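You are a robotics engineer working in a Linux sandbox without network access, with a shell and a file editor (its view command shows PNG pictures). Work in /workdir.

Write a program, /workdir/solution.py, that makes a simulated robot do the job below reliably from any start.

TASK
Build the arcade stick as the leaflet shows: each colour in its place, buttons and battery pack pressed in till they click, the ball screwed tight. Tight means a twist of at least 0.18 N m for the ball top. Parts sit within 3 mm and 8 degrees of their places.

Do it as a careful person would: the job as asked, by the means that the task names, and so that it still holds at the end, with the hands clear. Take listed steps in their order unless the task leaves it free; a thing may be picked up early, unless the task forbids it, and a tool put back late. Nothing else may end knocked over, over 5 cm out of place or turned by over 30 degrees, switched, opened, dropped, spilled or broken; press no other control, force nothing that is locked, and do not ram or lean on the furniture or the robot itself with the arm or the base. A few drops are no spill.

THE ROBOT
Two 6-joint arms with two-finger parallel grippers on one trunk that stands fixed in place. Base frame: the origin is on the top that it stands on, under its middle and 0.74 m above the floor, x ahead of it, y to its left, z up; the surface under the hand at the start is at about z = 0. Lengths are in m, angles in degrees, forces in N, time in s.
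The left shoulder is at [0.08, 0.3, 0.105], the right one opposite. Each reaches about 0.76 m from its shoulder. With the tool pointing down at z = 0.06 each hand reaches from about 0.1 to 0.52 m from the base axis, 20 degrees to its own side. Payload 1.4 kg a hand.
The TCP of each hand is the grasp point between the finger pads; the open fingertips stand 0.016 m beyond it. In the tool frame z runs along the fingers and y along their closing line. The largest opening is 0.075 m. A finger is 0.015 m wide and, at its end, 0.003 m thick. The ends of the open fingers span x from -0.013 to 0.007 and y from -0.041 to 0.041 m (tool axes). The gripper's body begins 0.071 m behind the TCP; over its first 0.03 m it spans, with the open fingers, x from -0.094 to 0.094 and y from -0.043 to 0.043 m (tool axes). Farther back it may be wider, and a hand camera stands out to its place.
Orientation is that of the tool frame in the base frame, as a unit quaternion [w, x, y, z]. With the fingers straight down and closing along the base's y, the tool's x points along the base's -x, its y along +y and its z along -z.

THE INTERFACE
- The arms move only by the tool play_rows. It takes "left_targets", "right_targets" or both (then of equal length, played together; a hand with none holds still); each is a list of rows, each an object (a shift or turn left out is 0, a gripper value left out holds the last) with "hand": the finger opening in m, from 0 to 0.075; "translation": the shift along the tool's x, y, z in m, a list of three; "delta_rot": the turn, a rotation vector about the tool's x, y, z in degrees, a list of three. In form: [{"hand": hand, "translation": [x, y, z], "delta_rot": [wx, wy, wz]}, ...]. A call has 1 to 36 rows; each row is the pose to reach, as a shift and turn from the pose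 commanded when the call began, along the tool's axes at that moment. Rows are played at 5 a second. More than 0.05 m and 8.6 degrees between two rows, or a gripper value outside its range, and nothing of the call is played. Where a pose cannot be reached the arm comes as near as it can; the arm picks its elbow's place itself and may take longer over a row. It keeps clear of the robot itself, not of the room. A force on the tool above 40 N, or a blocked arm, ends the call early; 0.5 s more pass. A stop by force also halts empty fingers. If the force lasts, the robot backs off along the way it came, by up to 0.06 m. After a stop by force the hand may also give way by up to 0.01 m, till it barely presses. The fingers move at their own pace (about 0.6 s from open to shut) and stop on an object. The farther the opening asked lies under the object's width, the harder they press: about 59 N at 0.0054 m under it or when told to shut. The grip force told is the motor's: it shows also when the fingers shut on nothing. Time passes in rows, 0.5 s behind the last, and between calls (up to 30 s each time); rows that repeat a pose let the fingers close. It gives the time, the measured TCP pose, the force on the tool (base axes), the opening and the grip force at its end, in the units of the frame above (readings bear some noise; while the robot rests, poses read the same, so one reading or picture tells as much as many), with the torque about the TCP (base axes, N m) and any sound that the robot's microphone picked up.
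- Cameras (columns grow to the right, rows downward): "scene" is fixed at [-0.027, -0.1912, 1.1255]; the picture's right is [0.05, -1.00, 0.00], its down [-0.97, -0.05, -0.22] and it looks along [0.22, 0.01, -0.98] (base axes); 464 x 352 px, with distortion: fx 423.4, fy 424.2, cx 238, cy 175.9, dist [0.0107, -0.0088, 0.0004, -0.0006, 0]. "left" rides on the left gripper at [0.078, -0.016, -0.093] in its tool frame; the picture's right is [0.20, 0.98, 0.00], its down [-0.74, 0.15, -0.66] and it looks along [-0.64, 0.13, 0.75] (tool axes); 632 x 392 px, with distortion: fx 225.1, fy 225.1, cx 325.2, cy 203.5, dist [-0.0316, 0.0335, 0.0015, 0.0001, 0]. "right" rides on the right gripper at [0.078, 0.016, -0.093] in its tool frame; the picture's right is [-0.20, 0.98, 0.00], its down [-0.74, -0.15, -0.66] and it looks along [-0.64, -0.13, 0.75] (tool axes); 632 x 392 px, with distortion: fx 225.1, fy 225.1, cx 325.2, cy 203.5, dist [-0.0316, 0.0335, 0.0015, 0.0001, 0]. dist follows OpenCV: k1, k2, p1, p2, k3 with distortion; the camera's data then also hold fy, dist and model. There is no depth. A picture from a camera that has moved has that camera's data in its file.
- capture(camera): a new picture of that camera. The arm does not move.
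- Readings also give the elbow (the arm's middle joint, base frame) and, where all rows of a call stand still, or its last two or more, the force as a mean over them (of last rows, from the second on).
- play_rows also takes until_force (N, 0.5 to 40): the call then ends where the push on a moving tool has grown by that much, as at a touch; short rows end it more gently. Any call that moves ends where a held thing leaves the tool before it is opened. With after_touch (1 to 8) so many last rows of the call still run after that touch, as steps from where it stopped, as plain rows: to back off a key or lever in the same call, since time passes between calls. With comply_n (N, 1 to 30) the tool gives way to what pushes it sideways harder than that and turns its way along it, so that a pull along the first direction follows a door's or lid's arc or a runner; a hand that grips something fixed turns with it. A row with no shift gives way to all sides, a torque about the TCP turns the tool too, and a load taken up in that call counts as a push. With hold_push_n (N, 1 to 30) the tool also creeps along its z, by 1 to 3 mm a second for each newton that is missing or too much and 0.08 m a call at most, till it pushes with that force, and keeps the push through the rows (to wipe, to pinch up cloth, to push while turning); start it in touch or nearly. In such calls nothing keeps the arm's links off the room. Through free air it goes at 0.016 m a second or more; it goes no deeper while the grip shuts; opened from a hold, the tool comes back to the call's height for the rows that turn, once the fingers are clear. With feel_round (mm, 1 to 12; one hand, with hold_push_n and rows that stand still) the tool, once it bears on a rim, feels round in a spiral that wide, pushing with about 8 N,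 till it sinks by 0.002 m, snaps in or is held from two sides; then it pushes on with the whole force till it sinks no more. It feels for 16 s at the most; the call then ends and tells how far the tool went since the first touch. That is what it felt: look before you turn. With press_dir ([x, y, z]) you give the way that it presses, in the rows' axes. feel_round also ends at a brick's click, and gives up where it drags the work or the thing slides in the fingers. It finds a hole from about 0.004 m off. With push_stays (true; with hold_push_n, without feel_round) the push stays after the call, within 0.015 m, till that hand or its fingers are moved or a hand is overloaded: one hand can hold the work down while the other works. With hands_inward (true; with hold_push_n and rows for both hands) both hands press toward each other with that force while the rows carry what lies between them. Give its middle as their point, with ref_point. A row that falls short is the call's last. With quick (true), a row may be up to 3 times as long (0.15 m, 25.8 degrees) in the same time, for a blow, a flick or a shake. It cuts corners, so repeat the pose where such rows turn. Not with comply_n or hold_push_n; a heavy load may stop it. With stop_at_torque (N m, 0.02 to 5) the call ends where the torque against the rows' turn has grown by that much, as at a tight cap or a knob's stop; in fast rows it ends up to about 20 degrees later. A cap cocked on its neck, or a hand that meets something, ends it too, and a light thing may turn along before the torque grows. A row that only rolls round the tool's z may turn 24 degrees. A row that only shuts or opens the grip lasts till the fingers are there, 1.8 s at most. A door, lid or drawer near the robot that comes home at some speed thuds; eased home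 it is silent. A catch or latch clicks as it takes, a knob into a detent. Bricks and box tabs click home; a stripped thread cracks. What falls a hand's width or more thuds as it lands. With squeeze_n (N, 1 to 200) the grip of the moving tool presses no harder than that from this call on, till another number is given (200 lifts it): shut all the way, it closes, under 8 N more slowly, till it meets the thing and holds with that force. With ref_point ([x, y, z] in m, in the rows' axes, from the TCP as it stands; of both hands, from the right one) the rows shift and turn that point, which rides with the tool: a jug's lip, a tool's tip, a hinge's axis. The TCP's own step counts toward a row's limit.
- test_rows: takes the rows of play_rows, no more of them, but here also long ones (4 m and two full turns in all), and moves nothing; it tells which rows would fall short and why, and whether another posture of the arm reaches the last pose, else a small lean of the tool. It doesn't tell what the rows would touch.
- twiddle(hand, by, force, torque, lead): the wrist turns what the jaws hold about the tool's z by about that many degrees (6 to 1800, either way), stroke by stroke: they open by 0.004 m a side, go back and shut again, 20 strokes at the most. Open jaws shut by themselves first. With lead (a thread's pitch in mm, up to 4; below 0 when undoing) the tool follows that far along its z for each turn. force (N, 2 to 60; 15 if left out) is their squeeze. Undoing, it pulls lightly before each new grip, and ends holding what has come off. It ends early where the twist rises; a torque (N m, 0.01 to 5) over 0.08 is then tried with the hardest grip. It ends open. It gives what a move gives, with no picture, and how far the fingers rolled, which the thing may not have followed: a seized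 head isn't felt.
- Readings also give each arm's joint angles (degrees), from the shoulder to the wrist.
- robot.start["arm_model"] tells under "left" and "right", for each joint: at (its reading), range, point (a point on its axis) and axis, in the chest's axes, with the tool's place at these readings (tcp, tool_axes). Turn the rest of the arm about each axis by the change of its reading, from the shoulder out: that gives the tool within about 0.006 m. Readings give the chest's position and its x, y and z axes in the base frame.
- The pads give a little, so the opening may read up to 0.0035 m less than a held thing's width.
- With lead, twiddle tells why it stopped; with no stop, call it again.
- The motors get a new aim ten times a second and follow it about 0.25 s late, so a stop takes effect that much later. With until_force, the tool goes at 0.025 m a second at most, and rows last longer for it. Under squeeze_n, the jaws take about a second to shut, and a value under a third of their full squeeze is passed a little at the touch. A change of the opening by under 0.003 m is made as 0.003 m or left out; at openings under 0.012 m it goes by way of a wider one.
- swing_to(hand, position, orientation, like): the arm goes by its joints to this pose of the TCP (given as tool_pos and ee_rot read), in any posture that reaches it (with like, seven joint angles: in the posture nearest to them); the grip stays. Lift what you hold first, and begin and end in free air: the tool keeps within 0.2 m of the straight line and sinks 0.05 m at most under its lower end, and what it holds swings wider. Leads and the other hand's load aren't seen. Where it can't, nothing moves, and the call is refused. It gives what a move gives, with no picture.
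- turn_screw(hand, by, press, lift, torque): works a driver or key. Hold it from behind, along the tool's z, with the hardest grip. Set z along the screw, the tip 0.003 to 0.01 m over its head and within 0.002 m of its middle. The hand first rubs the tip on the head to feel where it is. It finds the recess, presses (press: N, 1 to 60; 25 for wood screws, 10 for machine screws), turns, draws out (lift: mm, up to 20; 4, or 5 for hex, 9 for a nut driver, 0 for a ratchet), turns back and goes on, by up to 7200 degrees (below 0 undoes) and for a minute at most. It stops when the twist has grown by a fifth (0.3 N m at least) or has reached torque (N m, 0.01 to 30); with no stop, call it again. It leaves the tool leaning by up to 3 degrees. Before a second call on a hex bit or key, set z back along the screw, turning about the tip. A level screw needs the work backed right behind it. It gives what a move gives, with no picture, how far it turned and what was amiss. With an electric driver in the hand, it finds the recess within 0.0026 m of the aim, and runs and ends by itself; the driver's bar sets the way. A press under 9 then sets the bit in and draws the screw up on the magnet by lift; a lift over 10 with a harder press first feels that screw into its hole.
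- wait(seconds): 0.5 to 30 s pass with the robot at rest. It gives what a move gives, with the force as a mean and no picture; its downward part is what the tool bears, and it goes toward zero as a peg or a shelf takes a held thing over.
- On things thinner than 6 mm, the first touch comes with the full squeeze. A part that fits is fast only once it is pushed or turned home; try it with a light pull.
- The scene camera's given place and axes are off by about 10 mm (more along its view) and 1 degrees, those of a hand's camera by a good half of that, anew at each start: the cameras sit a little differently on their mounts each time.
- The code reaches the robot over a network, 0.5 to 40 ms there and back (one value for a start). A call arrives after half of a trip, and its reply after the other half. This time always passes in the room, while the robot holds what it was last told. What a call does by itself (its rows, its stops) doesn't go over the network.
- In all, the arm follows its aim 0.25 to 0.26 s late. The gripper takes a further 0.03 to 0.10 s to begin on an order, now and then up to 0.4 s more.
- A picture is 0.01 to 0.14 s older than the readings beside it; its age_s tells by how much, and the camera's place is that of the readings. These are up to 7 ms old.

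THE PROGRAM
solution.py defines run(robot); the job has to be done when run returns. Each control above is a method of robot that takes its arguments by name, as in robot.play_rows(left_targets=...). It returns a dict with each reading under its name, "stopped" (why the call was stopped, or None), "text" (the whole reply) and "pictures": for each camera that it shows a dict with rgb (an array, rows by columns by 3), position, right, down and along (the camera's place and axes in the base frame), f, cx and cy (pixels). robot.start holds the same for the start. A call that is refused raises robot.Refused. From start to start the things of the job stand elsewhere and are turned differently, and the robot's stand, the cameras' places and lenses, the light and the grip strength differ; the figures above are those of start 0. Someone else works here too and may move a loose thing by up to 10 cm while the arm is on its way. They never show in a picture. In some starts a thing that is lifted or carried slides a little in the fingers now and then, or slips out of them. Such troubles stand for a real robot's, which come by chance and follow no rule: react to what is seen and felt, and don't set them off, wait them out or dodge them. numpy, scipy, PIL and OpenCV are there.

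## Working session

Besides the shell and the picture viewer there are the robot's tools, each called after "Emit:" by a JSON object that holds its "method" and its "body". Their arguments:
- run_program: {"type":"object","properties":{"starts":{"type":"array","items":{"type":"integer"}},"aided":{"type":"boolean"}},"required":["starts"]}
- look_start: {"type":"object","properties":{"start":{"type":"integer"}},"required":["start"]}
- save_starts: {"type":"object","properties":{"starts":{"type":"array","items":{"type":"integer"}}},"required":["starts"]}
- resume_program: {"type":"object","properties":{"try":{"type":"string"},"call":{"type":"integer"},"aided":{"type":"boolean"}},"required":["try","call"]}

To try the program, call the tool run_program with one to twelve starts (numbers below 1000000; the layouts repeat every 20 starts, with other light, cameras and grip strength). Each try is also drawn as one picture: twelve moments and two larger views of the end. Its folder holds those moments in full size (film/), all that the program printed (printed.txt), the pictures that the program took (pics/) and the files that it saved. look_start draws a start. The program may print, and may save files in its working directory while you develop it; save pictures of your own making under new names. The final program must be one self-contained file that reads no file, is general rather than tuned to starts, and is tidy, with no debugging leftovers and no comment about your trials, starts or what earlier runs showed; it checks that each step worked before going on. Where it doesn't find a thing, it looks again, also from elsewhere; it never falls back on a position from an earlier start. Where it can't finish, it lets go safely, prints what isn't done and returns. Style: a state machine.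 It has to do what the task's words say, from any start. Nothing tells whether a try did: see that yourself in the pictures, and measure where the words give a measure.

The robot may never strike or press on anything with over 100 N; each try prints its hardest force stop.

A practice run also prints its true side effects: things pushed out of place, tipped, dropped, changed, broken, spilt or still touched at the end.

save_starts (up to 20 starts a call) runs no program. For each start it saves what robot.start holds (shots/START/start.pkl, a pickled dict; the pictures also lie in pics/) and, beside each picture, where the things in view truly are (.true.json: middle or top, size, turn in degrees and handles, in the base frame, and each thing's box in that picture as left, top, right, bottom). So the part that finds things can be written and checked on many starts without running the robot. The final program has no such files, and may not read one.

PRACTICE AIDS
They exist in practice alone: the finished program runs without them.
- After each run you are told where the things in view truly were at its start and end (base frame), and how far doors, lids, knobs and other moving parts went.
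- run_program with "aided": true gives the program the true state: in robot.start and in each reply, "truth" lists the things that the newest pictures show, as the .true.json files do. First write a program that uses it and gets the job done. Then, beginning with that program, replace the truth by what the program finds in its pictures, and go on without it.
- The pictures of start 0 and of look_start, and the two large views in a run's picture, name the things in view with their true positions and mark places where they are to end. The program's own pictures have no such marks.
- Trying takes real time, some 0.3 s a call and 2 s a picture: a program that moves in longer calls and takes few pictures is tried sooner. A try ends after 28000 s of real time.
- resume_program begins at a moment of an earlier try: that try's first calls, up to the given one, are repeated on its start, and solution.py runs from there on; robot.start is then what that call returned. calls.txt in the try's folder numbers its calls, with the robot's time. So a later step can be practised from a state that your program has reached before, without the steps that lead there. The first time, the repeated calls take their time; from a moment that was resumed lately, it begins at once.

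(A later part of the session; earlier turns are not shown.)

View /workdir/runs/003_start10/film.png

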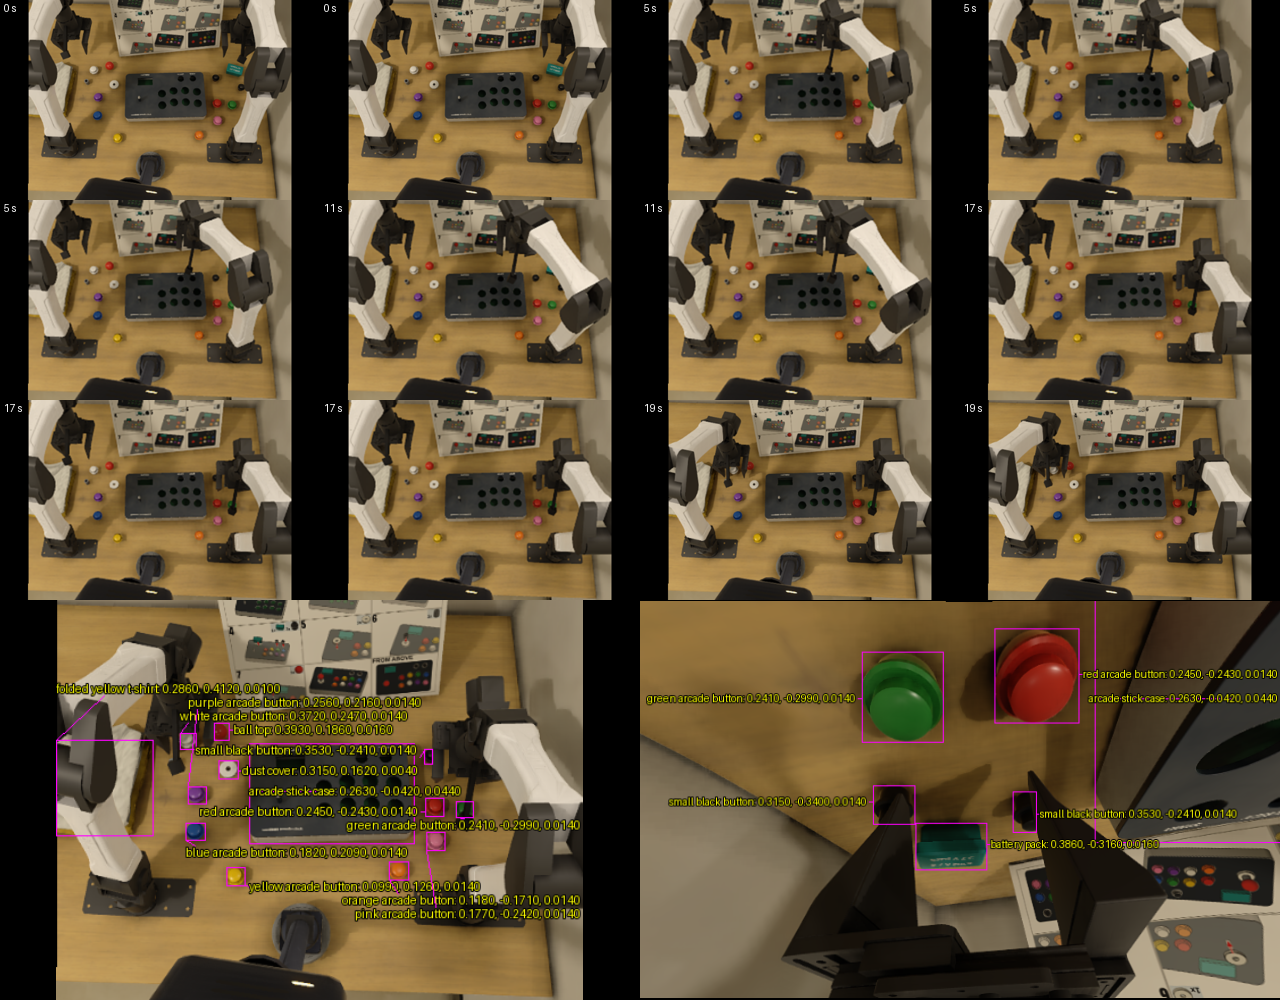

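```bash
cd /workdir && python3 -c "
import cv2,numpy as np
P='runs/003_start10/pics/'
def L(n,s=1.5): return cv2.resize(cv2.imread(P+n+'.png')[::-1,::-1],None,fx=s,fy=s,interpolation=cv2.INTER_CUBIC)
cv2.imwrite('v/a.png',np.vstack([np.hstack([L('003_right'),L('005_right')]),np.hstack([L('008_right'),L('012_left')])]))
cv2.imwrite('v/b.png',np.vstack([np.hstack([L('016_right'),L('020_right')]),np.hstack([L('025_left'),L('027_left')])]))
"
```

```text
(no output)
```

View /workdir/v/a.png

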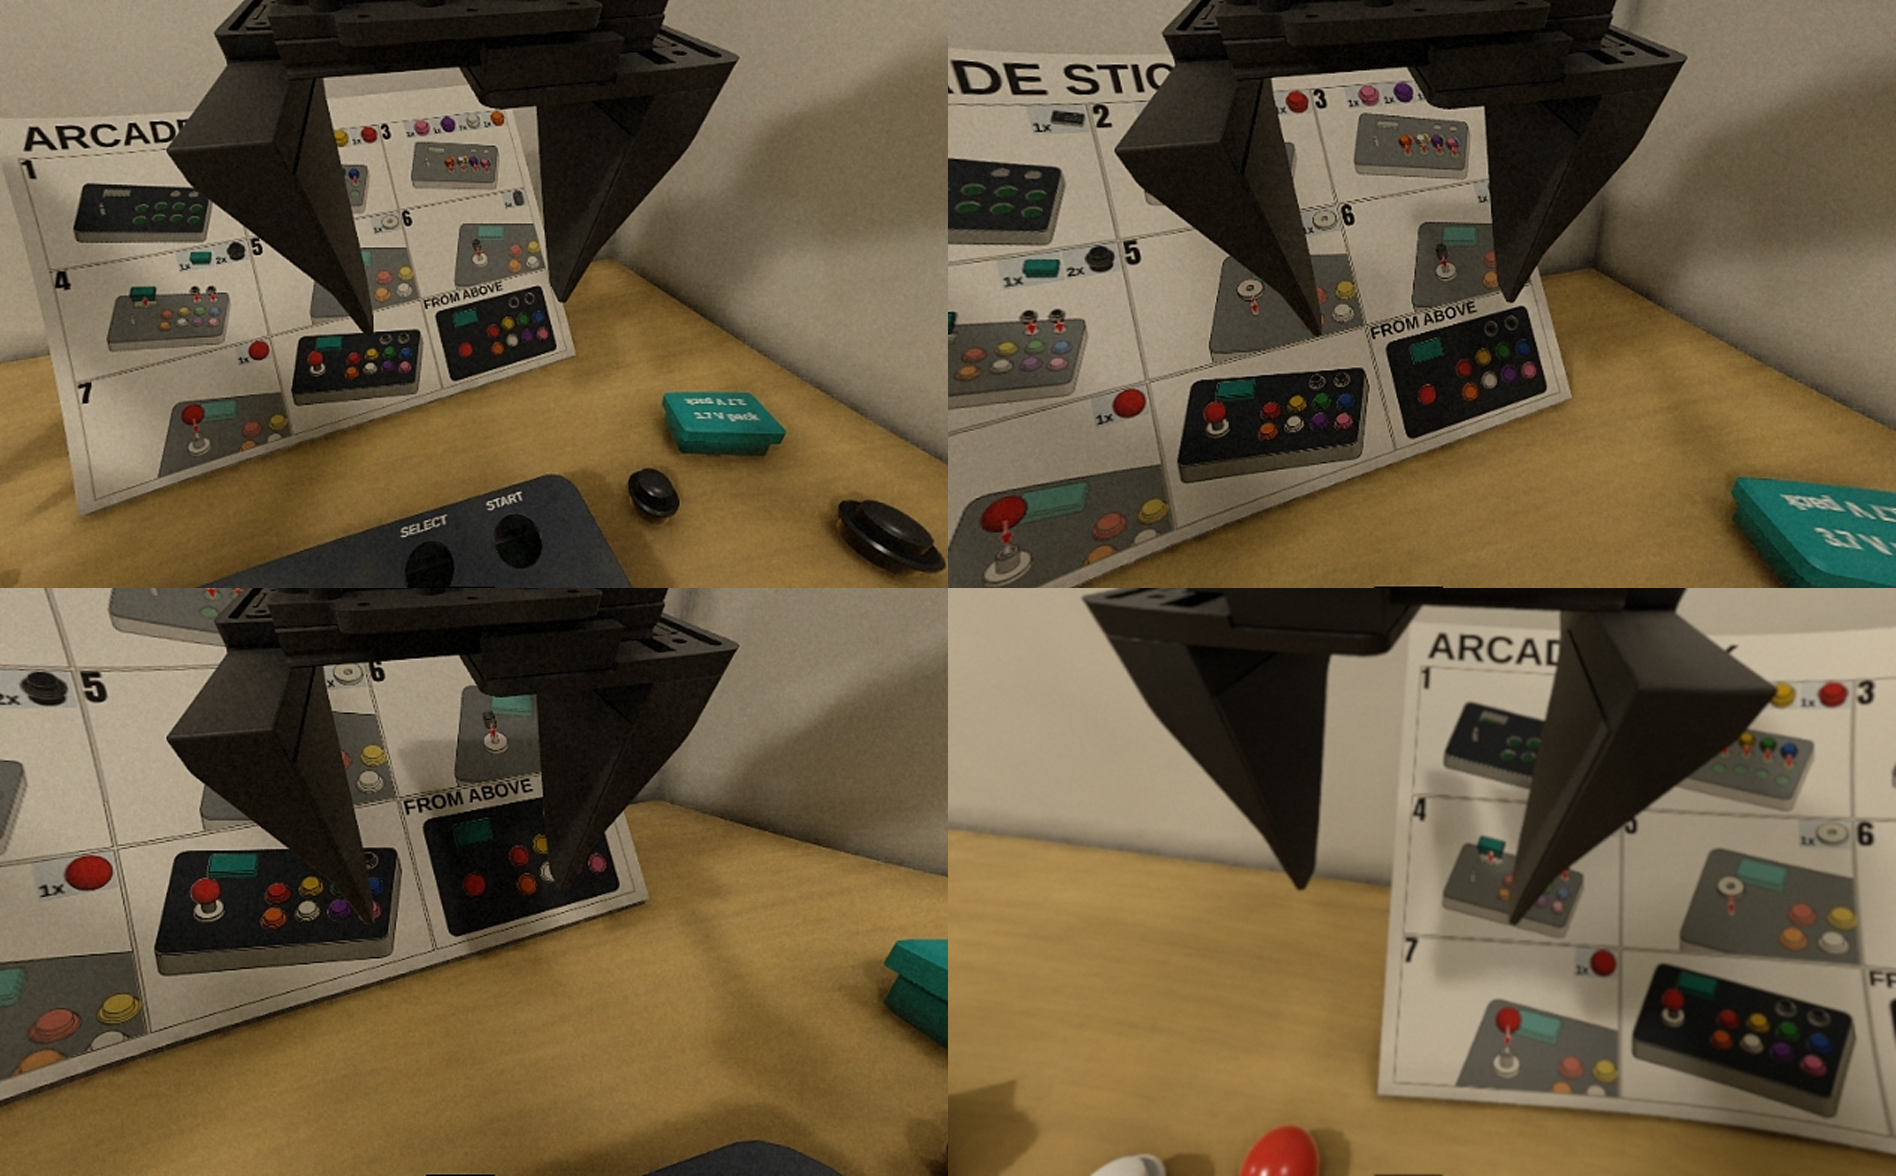

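View /workdir/v/b.png

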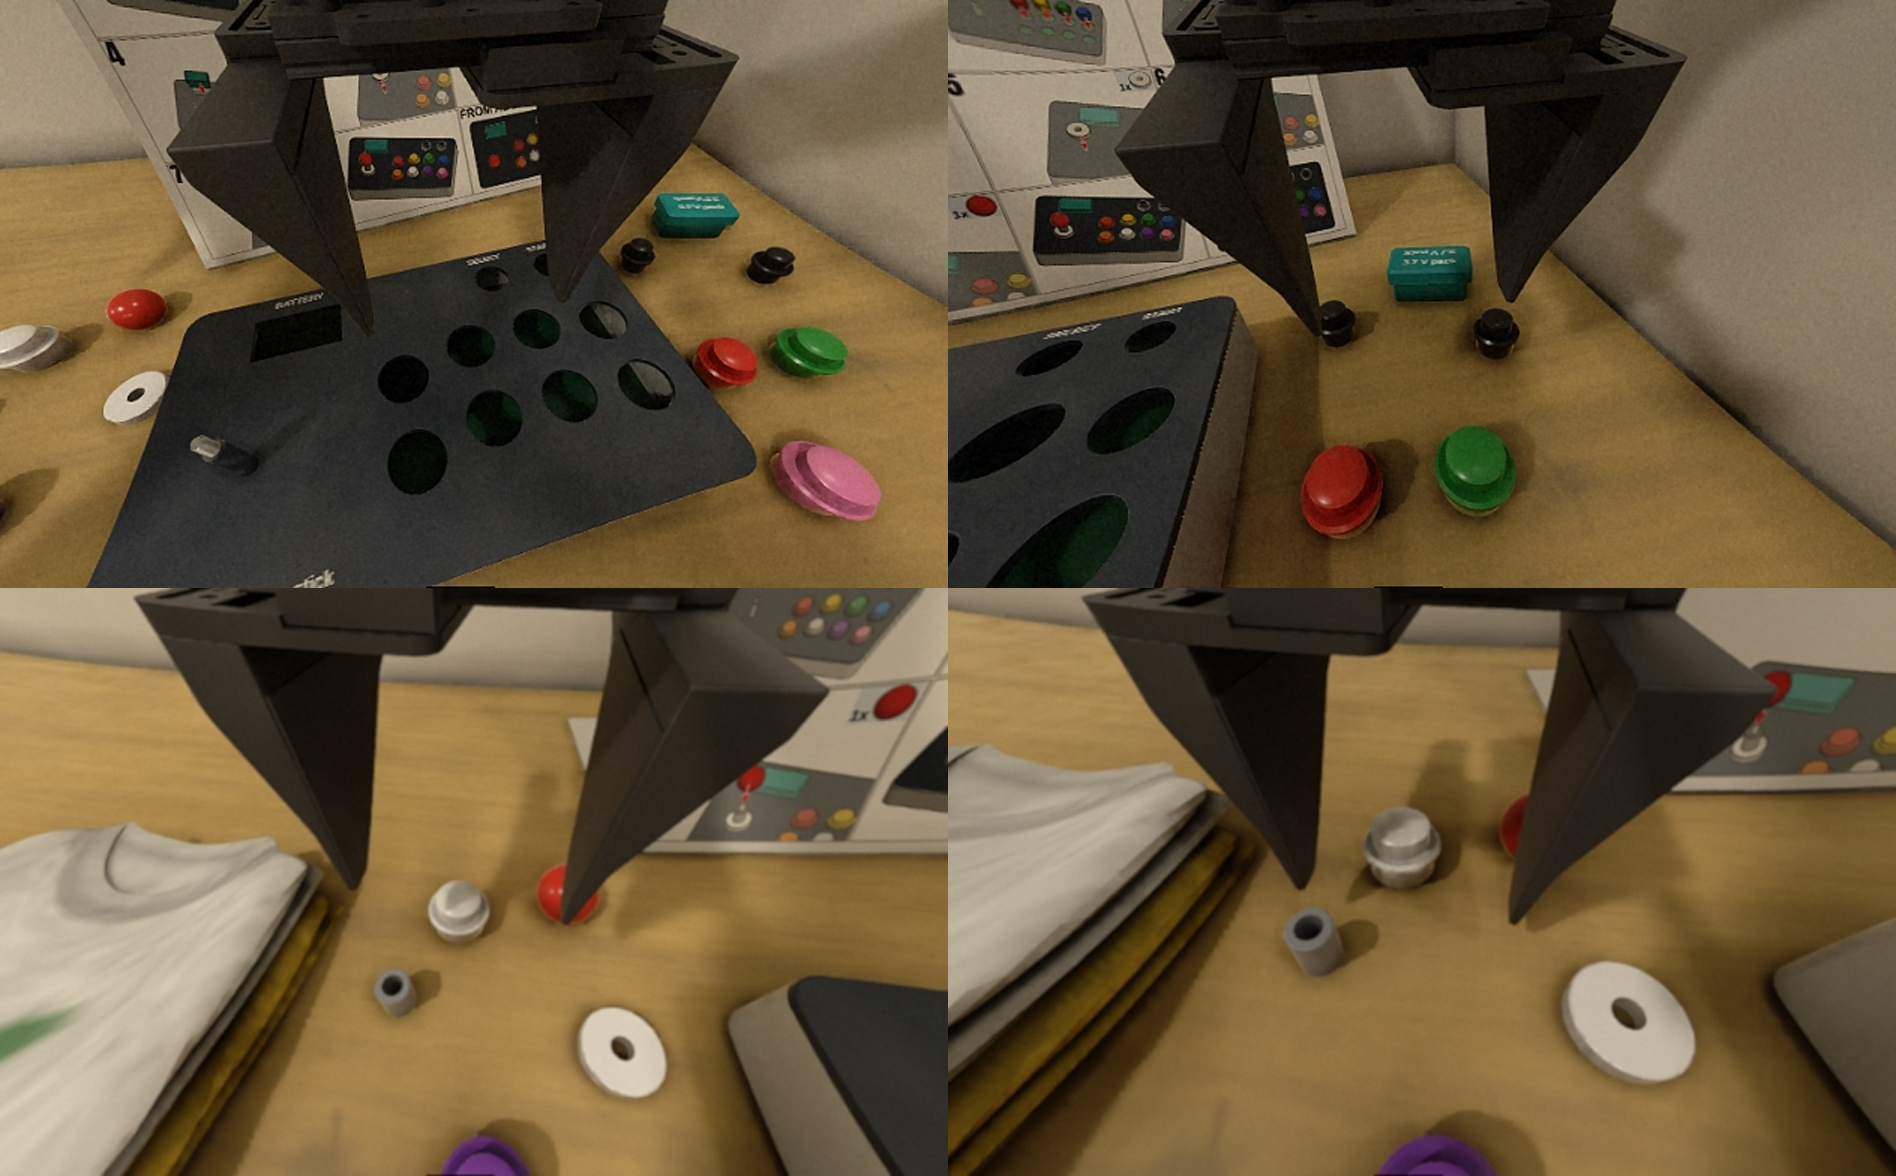

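```bash
cd /workdir && cat > chk.py <<'EOF'
import json,pickle,numpy as np,cv2
out=[]
for i in range(20):
    d=pickle.load(open(f'shots/{i}/start.pkl','rb')); p=d['pictures']['scene']
    t=[t for t in json.load(open(f'shots/{i}/pics/000_scene.true.json'))['things'] if t['name']=='leaflet']
    if not t:
        print(i,'no leaflet'); continue
    t=t[0]; print(i,t['centre'],t['size'],t['yaw'])
    a=np.radians(t['yaw']); u=np.array([np.cos(a),np.sin(a),0]); v=np.array([-u[1],u[0],0]); c=np.array(t['centre']);c[2]=0
    U,V=np.meshgrid(np.linspace(-.22,.22,440),np.linspace(1,0,300))
    P=c+U[...,None]*u+(-0.0965+V[...,None]*0.135)*v+V[...,None]*np.array([0,0,.265])
    Q=(P-p['position'])@np.array([p['right'],p['down'],p['along']]).T
    im=cv2.remap(p['rgb'][...,::-1].copy(),(Q[...,0]/Q[...,2]*p['f']+p['cx']).astype('f4'),(Q[...,1]/Q[...,2]*p['f']+p['cy']).astype('f4'),cv2.INTER_CUBIC)
    cv2.putText(im,str(i),(5,290),0,1,(0,255,255),2); out.append(im)
while len(out)%4: out.append(out[0]*0)
cv2.imwrite('v/a.png',np.vstack([np.hstack(out[i:i+4]) for i in range(0,len(out),4)]))
for i in (0,5,9):
    d=pickle.load(open(f'shots/{i}/start.pkl','rb'))
    m=d['arm_model']['right']; P=np.array(m['point']);A=np.array(m['axis']);R=np.array(m['tool_axes']).T
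    print(m['at'],np.linalg.norm(P[3]-P[1]),np.linalg.norm(P[4]-P[3]),R.T@(P[4:]-m['tcp']).T)
    e=P[3]-P[1]; f=P[4]-P[3]; print(np.degrees(np.arctan2(e[0],e[2])),np.degrees(np.arctan2(f[0],f[2])), np.degrees(np.arctan2(R[0,2],R[2,2])))
EOF
python3 chk.py; python3 -c "import torch" ; which gcc g++ cc
```

```text
0 [0.541, -0.339, 0.133] [0.42, 0.193, 0.265] -95.0
1 [0.563, -0.133, 0.133] [0.42, 0.193, 0.265] -91.0
2 [0.555, -0.179, 0.133] [0.42, 0.193, 0.265] -98.0
3 no leaflet
4 no leaflet
5 [0.573, -0.278, 0.133] [0.42, 0.193, 0.265] -96.0
6 no leaflet
7 no leaflet
8 [0.537, -0.262, 0.133] [0.42, 0.193, 0.265] -87.0
9 [0.539, -0.301, 0.133] [0.42, 0.193, 0.265] -95.0
10 no leaflet
11 no leaflet
12 [0.536, -0.362, 0.133] [0.42, 0.193, 0.265] -87.0
13 no leaflet
14 no leaflet
15 no leaflet
16 no leaflet
17 no leaflet
18 no leaflet
19 [0.54, -0.248, 0.133] [0.42, 0.193, 0.265] -93.0
[0.45, 26.03, 0.0, 73.81, 81.22, 89.54, 0.73] 0.26404874549976565 0.25230176376712077 [[-4.3990720e-02 -8.3457980e-02 -4.4001280e-02]
 [ 6.3405000e-04  5.3363000e-04 -3.9420000e-05]
 [-2.4034982e-01 -1.6625961e-01 -1.3103348e-01]]
26.01190788965402 86.06809494788438 -178.95139458260772
[0.47, 25.45, 0.0, 73.74, 81.26, 89.3, 0.6] 0.2640409437947077 0.2522109831073976 [[-4.3961430e-02 -8.3462600e-02 -4.3945880e-02]
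 [ 9.0857000e-04  3.9898000e-04 -1.6070000e-05]
 [-2.4026862e-01 -1.6628362e-01 -1.3096751e-01]]
25.458680345407416 85.42879624054831 -179.54159770372578
[0.57, 26.16, 0.0, 73.46, 81.84, 89.36, -0.62] 0.2640443144625538 0.2522697960517668 [[-4.4009160e-02 -8.3494070e-02 -4.3979530e-02]
 [ 9.0394000e-04 -4.1819000e-04  1.6090000e-05]
 [-2.4029063e-01 -1.6627616e-01 -1.3105964e-01]]
26.157466125032425 85.86259921603732 -178.53868990911877Traceback (most recent call last):
  File "<string>", line 1, in <module>
    import torch
ModuleNotFoundError: No module named 'torch'
which: no gcc in (/usr/local/sbin:/usr/local/bin:/usr/sbin:/usr/bin:/sbin:/bin)
which: no g++ in (/usr/local/sbin:/usr/local/bin:/usr/sbin:/usr/bin:/sbin:/bin)
which: no cc in (/usr/local/sbin:/usr/local/bin:/usr/sbin:/usr/bin:/sbin:/bin)
```

View /workdir/v/a.png

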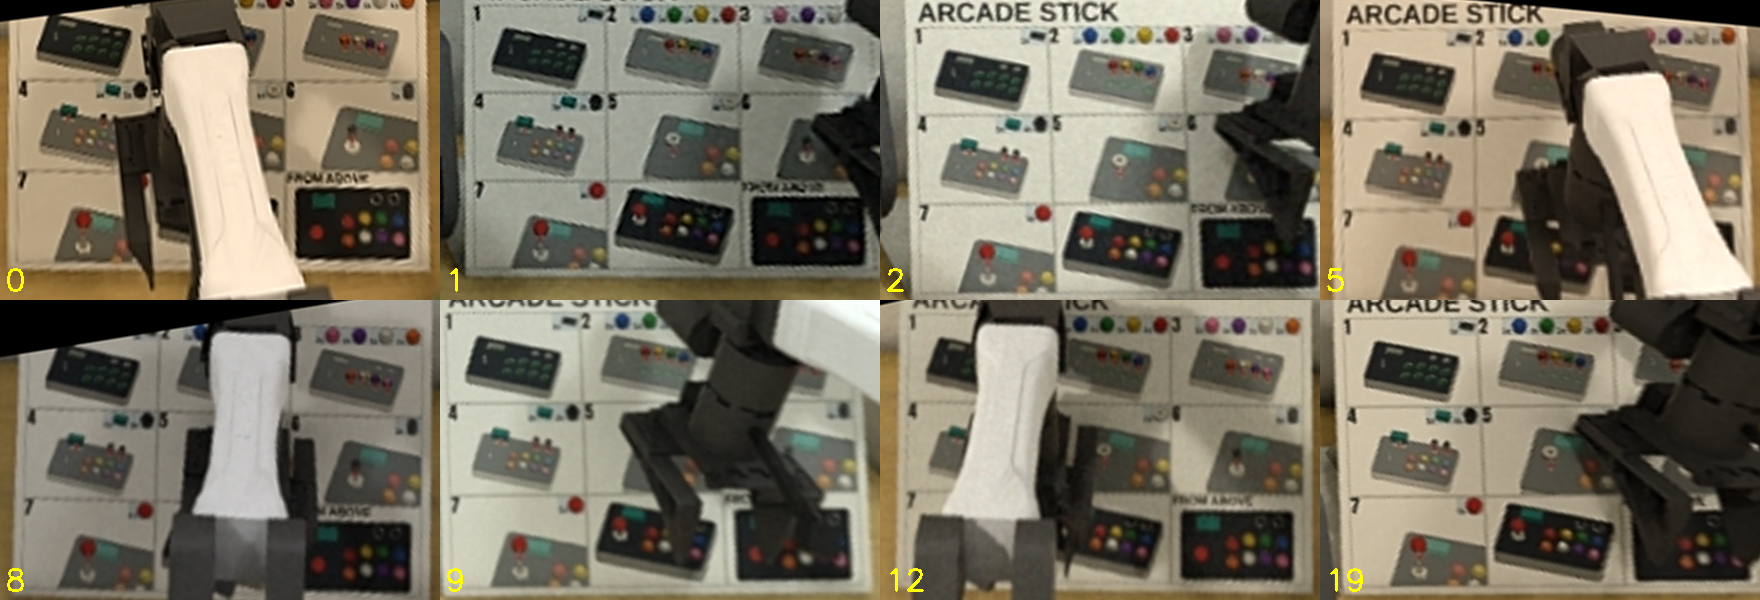

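```bash
cd /workdir && cat > base.py <<'EOF'
import numpy as np, pickle, cv2
from scipy.spatial.transform import Rotation as Rot
def q2R(q): return Rot.from_quat([q[1],q[2],q[3],q[0]]).as_matrix()
def R2q(R):
    q=Rot.from_matrix(R).as_quat(); return [float(q[3]),float(q[0]),float(q[1]),float(q[2])]
DOWN=np.diag([-1.,1,-1])
def Rz(a): return Rot.from_euler('z',a,degrees=True).as_matrix()
def Ry(a): return Rot.from_euler('y',a,degrees=True).as_matrix()
def Rx(a): return Rot.from_euler('x',a,degrees=True).as_matrix()
SIDE={'left':-1,'right':1}
def fk(h,q):
    s=SIDE[h]; A=Rz(s*q[0]); a=np.radians(q[1]); b=np.radians(q[1]+q[2]-13.77); c=np.radians(q[1]+q[2]+q[3])
    w=np.array([.02+.264*np.sin(a)+.2523*np.sin(b)+.074*np.sin(c),0,.105+.264*np.cos(a)+.2523*np.cos(b)+.074*np.cos(c)])
    R=A@Ry(q[1]+q[2]+q[3])@Rx(s*(q[4]-90))@Rz(s*q[5])
    return np.array([.06,-.3*s,0])+A@w+R@np.array([.044,0,.1663]),R
def ik(h,p,R):
    s=SIDE[h]; w=np.array(p)-R@np.array([.044,0,.1663])-np.array([.06,-.3*s,.105])
    az=np.degrees(np.arctan2(w[1],w[0])); M=Rz(-az)@R
    pit,rx,rz=Rot.from_matrix(M).as_euler('YXZ',degrees=True); pit%=360
    r=np.hypot(w[0],w[1])-.02-.074*np.sin(np.radians(pit)); z=w[2]-.074*np.cos(np.radians(pit))
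    c=(r*r+z*z-.264**2-.2523**2)/(2*.264*.2523)
    if abs(c)>1: return None
    e=np.arccos(c); q1=np.degrees(np.arctan2(r,z)-np.arctan2(.2523*np.sin(e),.264+.2523*np.cos(e))); q2=np.degrees(e)+13.77
    return np.array([s*az,q1,q2,pit-q1-q2,90+s*rx,s*rz])
LO=np.array([-148,-88,20,-87,2,-117]);HI=np.array([173,118,175,87,178,117])
def ok(h,p,R):
    q=ik(h,p,R); return q is not None and (q>LO).all() and (q<HI).all()
class Bot:
    def __init__(s,robot):
        s.r=robot; s.last=robot.start; s.log=[]; s.cmd={}
        for h in SIDE: s.cmd[h]=[np.array(robot.start[h+'_tool_pos']),q2R(robot.start[h+'_ee_rot'])]
        s.log.append(dict(kind='start',r=robot.start))
    def swing(s,h,p,R):
        s.last=s.r.swing_to(hand=h,position=[float(x) for x in p],orientation=R2q(R)); s.cmd[h]=[np.array(p,float),R]
        s.rec('swing',h)
    def rec(s,k,h,**kw):
        r=s.last; p=np.array(r[h+'_tool_pos']); R=q2R(r[h+'_ee_rot'])
        extra=[l for l in r['text'].split('\n') if not l.startswith(('left_','right_','chest','time_s')) and 'joints allow' not in l]
        print(k,h,'t',r['time_s'],'cmd',s.cmd[h][0].round(4),'err',((p-s.cmd[h][0])*1e3).round(1),Rot.from_matrix(R@s.cmd[h][1].T).as_rotvec(degrees=True).round(1),'F',r[h+'_ft_force'],'op',r[h+'_opening'],r[h+'_finger_force'],r['stopped'] or '',extra or '')
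        s.log.append(dict(kind=k,h=h,r=r,cmd=[x.copy() for x in s.cmd[h]],**kw))
    def rows(s,h,poses,hand=None,**kw):
        p0,R0=s.cmd[h]
        rows=[dict(translation=[float(x) for x in R0.T@(np.array(p)-p0)],delta_rot=[float(x) for x in Rot.from_matrix(R0.T@R).as_rotvec(degrees=True)]) for p,R in poses]
        if hand is not None:
            for r in rows: r['hand']=hand
        s.last=s.r.play_rows(**{h+'_targets':rows},**kw); s.cmd[h]=[np.array(poses[-1][0],float),poses[-1][1]]
        s.rec('rows',h); return s.last
    def move(s,h,p,R=None,hand=None,step=.03,hold=0,**kw):
        p0,R0=s.cmd[h]
        if R is None: R=R0
        if not ok(h,p,R): print('UNREACH',p,ik(h,p,R)); return None
        d=np.array(p)-p0; w=Rot.from_matrix(R0.T@R).as_rotvec(degrees=True)
        n=int(max(1,np.ceil(np.linalg.norm(d)/step),np.ceil(np.linalg.norm(w)/7)))
        P=[(p0+d*(i+1)/n,R0@Rot.from_rotvec(w*(i+1)/n,degrees=True).as_matrix()) for i in range(n)]
        return s.rows(h,P+[P[-1]]*hold,hand,**kw)
    def cap(s,c,tag=''):
        r=s.r.capture(camera=c); s.log.append(dict(kind='cap',c=c,pic=r['pictures'][c],r=s.last,truth=r.get('truth'),tag=tag)); return r['pictures'][c]
    def save(s): pickle.dump(s.log,open('log.pkl','wb'))
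EOF
cat > e1.py <<'EOF'
def run(robot):
    b=Bot(robot); T={t['name']:t for t in robot.start['truth']}
    c=np.array(T['arcade stick case']['centre']); c[2]=0
    try:
        b.swing('right',[.36,-.295,.14],DOWN); b.swing('left',[.36,.295,.14],DOWN)
        for h,s in(('right',1),('left',-1)):
            for dx,dy,z,yaw in [(0,-.08,.14,20),(0,-.08,.09,20),(.03,-.05,.075,0),(-.03,-.05,.075,40),(0,-.02,.15,60),(0,-.0,.08,90),(0.0,0.0,.12,0),(-.04,.0,.12,-20),(0.04,-0.02,.12,30)]:
                if b.move(h,c+[dx,s*dy,z+(0.035 if h=='left' and z<.1 else 0)],Rz(s*yaw)@DOWN,hold=2): b.cap(h,'case')
            b.move(h,[.3,-s*.25,.14],DOWN)
            b.move(h,[.36,-s*.295,.14],DOWN)
        b.cap('scene')
        h='right'
        b.move(h,c+[0,-.08,.12],Rz(20)@DOWN,hold=2); b.cap(h,'step')
        for ax in range(3):
            for d in [2,2,2,2,2,-2,-2,-2,-2,-2,-2,-2,2,2]:
                p=b.cmd[h][0].copy(); p[ax]+=d*1e-3; b.move(h,p,hold=1)
                b.cap(h,'step')
    finally: b.save()
EOF
cat base.py e1.py > solution.py; python3 -c "
from base import *
d=pickle.load(open('shots/0/start.pkl','rb'))
for h in SIDE:
    m=d['arm_model'][h]; q=np.delete(m['at'],2); p,R=fk(h,q); print(p,m['tcp'],R.T.round(4),m['tool_axes'],ik(h,p,R),q)
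"
```

```text
[0.39651951 0.29404843 0.12215283] [0.3965, 0.2941, 0.0171] [[-0.9999 -0.0019  0.0138]
 [-0.0021  0.9999 -0.0128]
 [-0.0137 -0.0128 -0.9998]] [[-0.9999, -0.002, 0.0138], [-0.0022, 0.9999, -0.0128], [-0.0137, -0.0128, -0.9998]] [ 0.56 25.14 74.58 81.06 89.26  0.67] [ 0.56 25.14 74.58 81.06 89.26  0.67]
[ 0.39910145 -0.2954409   0.12007794] [0.3991, -0.2954, 0.0151] [[-0.9998  0.0049  0.0186]
 [ 0.005   1.      0.0078]
 [-0.0186  0.0079 -0.9998]] [[-0.9998, 0.0048, 0.0184], [0.005, 1.0, 0.0079], [-0.0183, 0.008, -0.9998]] [ 0.45 26.03 73.81 81.22 89.54  0.73] [ 0.45 26.03 73.81 81.22 89.54  0.73]
```

Emit:
{"method": "run_program", "body": {"starts": [10], "aided": true}}

```text
start 10: the program ran to its end; ended at 85 s after 125 calls; force stops 0; side effects: none; picture: runs/004_start10/film.png
truly, at the start (base frame, m): arcade stick case middle [0.263, -0.042, 0.044], turned -87.0 degrees; dust cover middle [0.315, 0.162, 0.004], turned -71.0 degrees; lever sleeve middle [0.321, 0.269, 0.011], turned -81.0 degrees; red arcade button middle [0.245, -0.243, 0.014], turned -92.0 degrees; yellow arcade button middle [0.099, 0.126, 0.014], turned -113.0 degrees; green arcade button middle [0.241, -0.299, 0.014], turned -98.0 degrees; blue arcade button middle [0.182, 0.209, 0.014], turned -117.0 degrees; orange arcade button middle [0.118, -0.171, 0.014], turned -61.0 degrees; white arcade button middle [0.372, 0.247, 0.014], turned -76.0 degrees; purple arcade button middle [0.256, 0.216, 0.014], turned -84.0 degrees; pink arcade button middle [0.177, -0.242, 0.014], turned -95.0 degrees; small black button middle [0.353, -0.241, 0.014], turned -106.0 degrees; small black button middle [0.315, -0.34, 0.014], turned -70.0 degrees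; battery pack middle [0.386, -0.316, 0.016], turned -105.0 degrees; ball top middle [0.393, 0.186, 0.016], turned -113.0 degrees; folded white t-shirt middle [0.294, 0.42, 0.031], turned -89.0 degrees
truly, at the end (base frame, m): arcade stick case middle [0.263, -0.042, 0.044], turned -87.0 degrees; dust cover middle [0.315, 0.162, 0.004], turned -71.0 degrees; lever sleeve middle [0.321, 0.269, 0.011], turned -81.0 degrees; red arcade button middle [0.245, -0.243, 0.014], turned -92.0 degrees; yellow arcade button middle [0.099, 0.126, 0.014], turned -113.0 degrees; green arcade button middle [0.241, -0.299, 0.014], turned -98.0 degrees; blue arcade button middle [0.182, 0.209, 0.014], turned -117.0 degrees; orange arcade button middle [0.118, -0.171, 0.014], turned -61.0 degrees; white arcade button middle [0.372, 0.247, 0.014], turned -76.0 degrees; purple arcade button middle [0.256, 0.216, 0.014], turned -84.0 degrees; pink arcade button middle [0.177, -0.242, 0.014], turned -95.0 degrees; small black button middle [0.353, -0.241, 0.014], turned -106.0 degrees; small black button middle [0.315, -0.34, 0.014], turned -70.0 degrees; battery pack middle [0.386, -0.316, 0.016], turned -105.0 degrees; ball top middle [0.393, 0.186, 0.016], turned -113.0 degrees; folded white t-shirt middle [0.294, 0.42, 0.031], turned -89.0 degrees
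0.1  0.  -0.1] F [0.0, -0.5, -0.6] op 0.075 0.0  
rows right t 66.0 cmd [ 0.263 -0.118  0.12 ] err [ 0.1  2.4 -0.4] [0.1 0.  0. ] F [-1.2, 0.1, -0.4] op 0.075 0.2  
rows right t 67.0 cmd [ 0.263 -0.12   0.12 ] err [ 0.8  3.8 -0.4] [0.1 0.  0. ] F [0.4, 0.9, 0.9] op 0.075 0.1  
rows right t 68.0 cmd [ 0.263 -0.122  0.12 ] err [ 1.4  3.7 -0.8] [-0.   0.1  0. ] F [1.3, 1.6, 1.1] op 0.075 0.1  
rows right t 68.9 cmd [ 0.263 -0.124  0.12 ] err [ 1.3  3.9 -1.8] [-0.2  0.3  0. ] F [2.0, 1.7, 1.0] op 0.075 0.0  
rows right t 69.9 cmd [ 0.263 -0.126  0.12 ] err [ 0.1  3.1 -2.3] [-0.3  0.5  0. ] F [2.3, 1.4, 0.4] op 0.075 0.1  
rows right t 70.8 cmd [ 0.263 -0.124  0.12 ] err [-0.1  1.3 -2.3] [-0.3  0.5  0. ] F [0.2, 0.7, 1.5] op 0.075 0.0  
rows right t 71.8 cmd [ 0.263 -0.122  0.12 ] err [-0.5 -0.1 -2.4] [-0.3  0.6  0. ] F [0.1, -0.1, 0.1] op 0.075 0.0  
rows right t 72.7 cmd [ 0.263 -0.122  0.122] err [-0.4 -0.3 -4. ] [-0.3  0.6  0.2] F [-1.5, -0.9, -1.4] op 0.075 0.0  
rows right t 73.7 cmd [ 0.263 -0.122  0.124] err [ 0.  -0.1 -5. ] [-0.3  0.5  0. ] F [-0.5, -1.2, -1.8] op 0.075 0.2  
rows right t 74.6 cmd [ 0.263 -0.122  0.126] err [-0.5  0.1 -5.5] [-0.3  0.5  0.2] F [-1.2, -0.1, -1.2] op 0.075 0.1  
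rows right t 75.6 cmd [ 0.263 -0.122  0.128] err [ 0.1  0.1 -5.2] [-0.3  0.4  0.1] F [0.3, -0.8, -0.3] op 0.075 0.0  
rows right t 76.5 cmd [ 0.263 -0.122  0.13 ] err [ 0.4  0.6 -5.2] [-0.3  0.4  0.1] F [-0.4, -0.5, -1.7] op 0.075 0.2  
rows right t 77.5 cmd [ 0.263 -0.122  0.128] err [ 0.7  0.7 -3.3] [-0.2  0.3  0.1] F [0.7, 0.2, -0.9] op 0.075 0.0  
rows right t 78.4 cmd [ 0.263 -0.122  0.126] err [ 0.7  1.1 -1.4] [-0.1  0.3  0.1] F [1.3, 0.8, 1.4] op 0.075 0.0  
rows right t 79.4 cmd [ 0.263 -0.122  0.124] err [-0.3  0.5 -0.7] [-0.3  0.4  0.2] F [0.5, 0.1, 0.4] op 0.075 0.0  
rows right t 80.3 cmd [ 0.263 -0.122  0.122] err [-0.6  0.1 -0.5] [-0.3  0.5  0.2] F [1.4, 0.5, 1.1] op 0.075 0.0  
rows right t 81.3 cmd [ 0.263 -0.122  0.12 ] err [-0.4  0.   0. ] [-0.3  0.5  0.2] F [0.6, 0.7, 0.9] op 0.075 0.0  
rows right t 82.2 cmd [ 0.263 -0.122  0.118] err [-0.3 -0.1  0.6] [-0.3  0.5  0. ] F [1.3, -0.2, 1.0] op 0.075 0.1  
rows right t 83.2 cmd [ 0.263 -0.122  0.116] err [ 0.2 -0.2  1.3] [-0.3  0.5  0. ] F [1.3, 1.4, 1.0] op 0.075 0.0  
rows right t 84.2 cmd [ 0.263 -0.122  0.118] err [-0.1 -0.1 -0.7] [-0.3  0.5  0.2] F [1.3, 0.5, 0.5] op 0.075 0.0  
rows right t 85.1 cmd [ 0.263 -0.122  0.12 ] err [-0.1 -0.3 -2.6] [-0.3  0.5  0. ] F [0.5, -0.3, 0.6] op 0.075 0.0
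```

```bash
cd /workdir; head -55 runs/004_start10/printed.txt | cut -c1-220; cat > show.py <<'EOF'
import cv2,numpy as np,pickle,sys
def grid(ims,n,out,s=1):
    ims=[cv2.resize(i,None,fx=s,fy=s,interpolation=cv2.INTER_CUBIC) if s!=1 else i for i in ims]
    H=max(i.shape[0] for i in ims);W=max(i.shape[1] for i in ims)
    ims=[np.pad(i,((0,H-i.shape[0]),(0,W-i.shape[1]),(0,0))) for i in ims]
    while len(ims)%n: ims.append(ims[0]*0)
    cv2.imwrite(out,np.vstack([np.hstack(ims[i:i+n]) for i in range(0,len(ims),n)])[...,::-1])
def flip(a): return np.ascontiguousarray(a[::-1,::-1])
def load(run):
    import glob
    return pickle.load(open(glob.glob(f'runs/{run:03d}_*/log.pkl')[0],'rb'))
EOF
python3 -c "
from show import *
L=load(4); grid([flip(e['pic']['rgb']) for e in L if e['kind']=='cap' and e['tag']=='case'][:15],3,'v/a.png')"
```

```text
swing right t 0.9 cmd [ 0.36  -0.295  0.14 ] err [ 3.6  1.3 -1.8] [0.5 0.1 0.2] F [4.3, -0.9, 1.4] op 0.075 0.1  
swing left t 1.7 cmd [0.36  0.295 0.14 ] err [ 5.6  0.  -1.6] [-0.5 -0.6  0. ] F [3.2, -0.3, -0.1] op 0.075 0.1  
rows right t 4.0 cmd [ 0.263 -0.122  0.14 ] err [-3.7 -2.6 -2. ] [0.1 0.7 0.2] F [-0.5, -0.5, -0.8] op 0.075 0.1  
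rows right t 5.4 cmd [ 0.263 -0.122  0.09 ] err [-0.1  0.6  2.4] [ 0.8 -0.3  0.1] F [0.9, -0.1, 0.4] op 0.075 0.0  
rows right t 7.0 cmd [ 0.293 -0.092  0.075] err [-6.2 -0.9  0.6] [-0.2  0.9  0.5] F [-2.0, -0.6, 0.1] op 0.075 0.1  
rows right t 9.1 cmd [ 0.233 -0.092  0.075] err [-1.3 -0.2 -1.6] [-0.4  0.7 -0.6] F [1.7, 1.1, 0.7] op 0.075 0.0  
rows right t 10.7 cmd [ 0.263 -0.062  0.15 ] err [ 0.8 -0.2  2.6] [ 0.8 -0.2 -0.7] F [-1.3, -2.1, -0.9] op 0.075 0.0  
rows right t 12.6 cmd [ 0.263 -0.042  0.08 ] err [ 1.7 -0.2  3.6] [ 0.3 -0.  -0.6] F [0.6, -0.2, 0.5] op 0.075 0.1  
rows right t 16.2 cmd [ 0.263 -0.042  0.12 ] err [ 0.5  4.  -4.6] [0.1 0.2 0.7] F [1.4, 0.6, -0.5] op 0.075 0.0  
rows right t 17.7 cmd [ 0.223 -0.042  0.12 ] err [ 0.5 -0.7 -1.9] [-0.6  0.8  0.2] F [0.9, 1.1, 0.9] op 0.075 0.1  
rows right t 20.3 cmd [ 0.303 -0.062  0.12 ] err [-1.9  2.   1.8] [ 0.6 -0.4 -0.3] F [-2.1, -0.9, -1.2] op 0.075 0.0  
rows right t 22.2 cmd [ 0.3  -0.25  0.14] err [ 3.5 -1.6 -1.5] [-0.1 -0.  -0. ] F [2.9, 0.7, 1.6] op 0.075 0.0  
rows right t 23.4 cmd [ 0.36  -0.295  0.14 ] err [0.8 2.2 0.1] [-0.2 -0.6 -0. ] F [-2.9, 0.6, -1.7] op 0.075 0.1  
rows left t 26.3 cmd [0.263 0.038 0.14 ] err [0.8 0.4 0.1] [-0.6 -0.2 -0. ] F [-2.1, 3.0, -2.4] op 0.075 0.2  
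rows left t 27.4 cmd [0.263 0.038 0.125] err [-0.4  1.5  3.6] [-0.1  0.2 -0. ] F [0.5, 0.5, 1.3] op 0.075 0.0  
rows left t 29.0 cmd [0.293 0.008 0.11 ] err [-3.9  0.5  2.4] [-0.3 -0.  -0.5] F [-2.1, 2.7, -1.4] op 0.075 0.2  
rows left t 31.1 cmd [0.233 0.008 0.11 ] err [-0.5  1.4 -4. ] [0.7 0.7 0.8] F [0.9, -2.0, 1.7] op 0.075 0.0  
UNREACH [ 0.263 -0.022  0.15 ] [58.00213432 38.71113867 46.74016295 94.54869837 90.         -1.99786568]
rows left t 33.7 cmd [ 0.263 -0.042  0.115] err [ 0.7 -0.6  3. ] [-0.7 -0.4  0.6] F [-2.0, 2.1, -1.3] op 0.075 0.1  
rows left t 37.3 cmd [ 0.263 -0.042  0.12 ] err [-2.9 -0.2 -5.6] [ 1.   0.8 -0.5] F [1.6, -2.7, 1.4] op 0.075 0.0  
rows left t 38.8 cmd [ 0.223 -0.042  0.12 ] err [ 1.6  1.3 -3.9] [ 1.   0.7 -0.2] F [1.4, -2.8, 1.3] op 0.075 0.0  
UNREACH [ 0.303 -0.022  0.12 ] [50.74547275 42.88097379 46.69887498 90.42015124 90.         20.74547275]
rows left t 41.6 cmd [0.3  0.25 0.14] err [-1.8 -1.2 -4.6] [0.5 0.2 0.2] F [-1.9, 0.2, -0.1] op 0.075 0.0  
rows left t 42.7 cmd [0.36  0.295 0.14 ] err [-1.9  1.3  0.7] [ 0.3 -0.8  0.3] F [-4.4, 0.4, -2.4] op 0.075 0.2  
rows right t 45.0 cmd [ 0.263 -0.122  0.12 ] err [-1.3 -2.5  0. ] [0.1 0.1 0. ] F [1.1, 0.1, 1.0] op 0.075 0.1  
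rows right t 46.0 cmd [ 0.265 -0.122  0.12 ] err [-3.1 -2.5  0. ] [0.1 0.1 0. ] F [-0.3, -0.9, -0.3] op 0.075 0.1  
rows right t 47.0 cmd [ 0.267 -0.122  0.12 ] err [-3.2 -2.7 -0.9] [-0.1  0.3 -0.1] F [-2.7, -1.6, -1.0] op 0.075 0.0  
rows right t 47.9 cmd [ 0.269 -0.122  0.12 ] err [-3.6 -2.1 -1.4] [-0.2  0.4  0. ] F [-2.4, -1.0, -0.9] op 0.075 0.1  
rows right t 48.9 cmd [ 0.271 -0.122  0.12 ] err [-3.3 -0.6 -0.8] [-0.   0.2  0. ] F [-3.1, -1.3, -1.2] op 0.075 0.0  
rows right t 49.8 cmd [ 0.273 -0.122  0.12 ] err [-1.8 -1.   0.3] [ 0.1 -0.1  0. ] F [-1.7, -0.9, -0.5] op 0.075 0.1  
rows right t 50.8 cmd [ 0.271 -0.122  0.12 ] err [-0.6 -0.4  0.5] [ 0.1 -0.1  0. ] F [-1.9, -1.5, -1.0] op 0.075 0.1  
rows right t 51.7 cmd [ 0.269 -0.122  0.12 ] err [ 1.5 -0.4  0.6] [ 0.2 -0.2  0. ] F [-0.5, 0.3, 0.4] op 0.075 0.1  
rows right t 52.7 cmd [ 0.267 -0.122  0.12 ] err [3.1 0.1 0.6] [ 0.2 -0.2  0.1] F [0.5, -0.4, -0.4] op 0.075 0.0  
rows right t 53.6 cmd [ 0.265 -0.122  0.12 ] err [ 2.8 -0.8 -1.7] [-0.1  0.3  0.1] F [1.6, -0.3, 1.5] op 0.075 0.1  
rows right t 54.6 cmd [ 0.263 -0.122  0.12 ] err [ 3.  -0.9 -2.6] [-0.3  0.5  0.1] F [2.0, 1.4, 1.1] op 0.075 0.1  
rows right t 55.5 cmd [ 0.261 -0.122  0.12 ] err [ 1.8 -0.4 -3.2] [-0.5  0.7  0.2] F [1.5, 0.9, 0.4] op 0.075 0.0  
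rows right t 56.5 cmd [ 0.259 -0.122  0.12 ] err [ 2.7  0.1 -2.1] [-0.3  0.5  0.2] F [1.8, 1.1, 1.4] op 0.075 0.1  
rows right t 57.5 cmd [ 0.261 -0.122  0.12 ] err [ 1.  -0.2 -2.2] [-0.3  0.5  0.2] F [1.0, 0.3, -1.1] op 0.075 0.0  
rows right t 58.4 cmd [ 0.263 -0.122  0.12 ] err [-0.9 -0.3 -2.1] [-0.3  0.5  0.1] F [-0.4, 0.0, -1.2] op 0.075 0.0  
rows right t 59.4 cmd [ 0.263 -0.12   0.12 ] err [-1.2 -1.8 -2.1] [-0.3  0.5  0.2] F [-0.6, -0.7, -0.8] op 0.075 0.1  
rows right t 60.3 cmd [ 0.263 -0.118  0.12 ] err [-0.6 -2.2 -0.7] [-0.1  0.3  0.1] F [-0.8, -1.2, -1.4] op 0.075 0.0  
rows right t 61.3 cmd [ 0.263 -0.116  0.12 ] err [-1.2 -2.  -0.5] [-0.   0.1  0.1] F [-1.0, -1.8, -1.3] op 0.075 0.0  
rows right t 62.2 cmd [ 0.263 -0.114  0.12 ] err [-0.7 -2.4 -0.5] [-0.   0.1  0.1] F [-2.2, -2.4, -1.6] op 0.075 0.1  
rows right t 63.2 cmd [ 0.263 -0.112  0.12 ] err [-1.  -2.  -0.5] [-0.   0.1  0.1] F [-1.3, -1.7, -1.7] op 0.075 0.0  
rows right t 64.1 cmd [ 0.263 -0.114  0.12 ] err [-0.6 -0.3 -0.5] [0.1 0.  0.1] F [-1.6, -0.7, -0.3] op 0.075 0.1  
rows right t 65.1 cmd [ 0.263 -0.116  0.12 ] err [-0.1  0.8 -0.4] [ 0.1  0.  -0.1] F [0.0, -0.5, -0.6] op 0.075 0.0  
rows right t 66.0 cmd [ 0.263 -0.118  0.12 ] err [ 0.1  2.4 -0.4] [0.1 0.  0. ] F [-1.2, 0.1, -0.4] op 0.075 0.2  
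rows right t 67.0 cmd [ 0.263 -0.12   0.12 ] err [ 0.8  3.8 -0.4] [0.1 0.  0. ] F [0.4, 0.9, 0.9] op 0.075 0.1  
rows right t 68.0 cmd [ 0.263 -0.122  0.12 ] err [ 1.4  3.7 -0.8] [-0.   0.1  0. ] F [1.3, 1.6, 1.1] op 0.075 0.1  
rows right t 68.9 cmd [ 0.263 -0.124  0.12 ] err [ 1.3  3.9 -1.8] [-0.2  0.3  0. ] F [2.0, 1.7, 1.0] op 0.075 0.0  
rows right t 69.9 cmd [ 0.263 -0.126  0.12 ] err [ 0.1  3.1 -2.3] [-0.3  0.5  0. ] F [2.3, 1.4, 0.4] op 0.075 0.1  
rows right t 70.8 cmd [ 0.263 -0.124  0.12 ] err [-0.1  1.3 -2.3] [-0.3  0.5  0. ] F [0.2, 0.7, 1.5] op 0.075 0.0  
rows right t 71.8 cmd [ 0.263 -0.122  0.12 ] err [-0.5 -0.1 -2.4] [-0.3  0.6  0. ] F [0.1, -0.1, 0.1] op 0.075 0.0  
rows right t 72.7 cmd [ 0.263 -0.122  0.122] err [-0.4 -0.3 -4. ] [-0.3  0.6  0.2] F [-1.5, -0.9, -1.4] op 0.075 0.0  
rows right t 73.7 cmd [ 0.263 -0.122  0.124] err [ 0.  -0.1 -5. ] [-0.3  0.5  0. ] F [-0.5, -1.2, -1.8] op 0.075 0.2  
```

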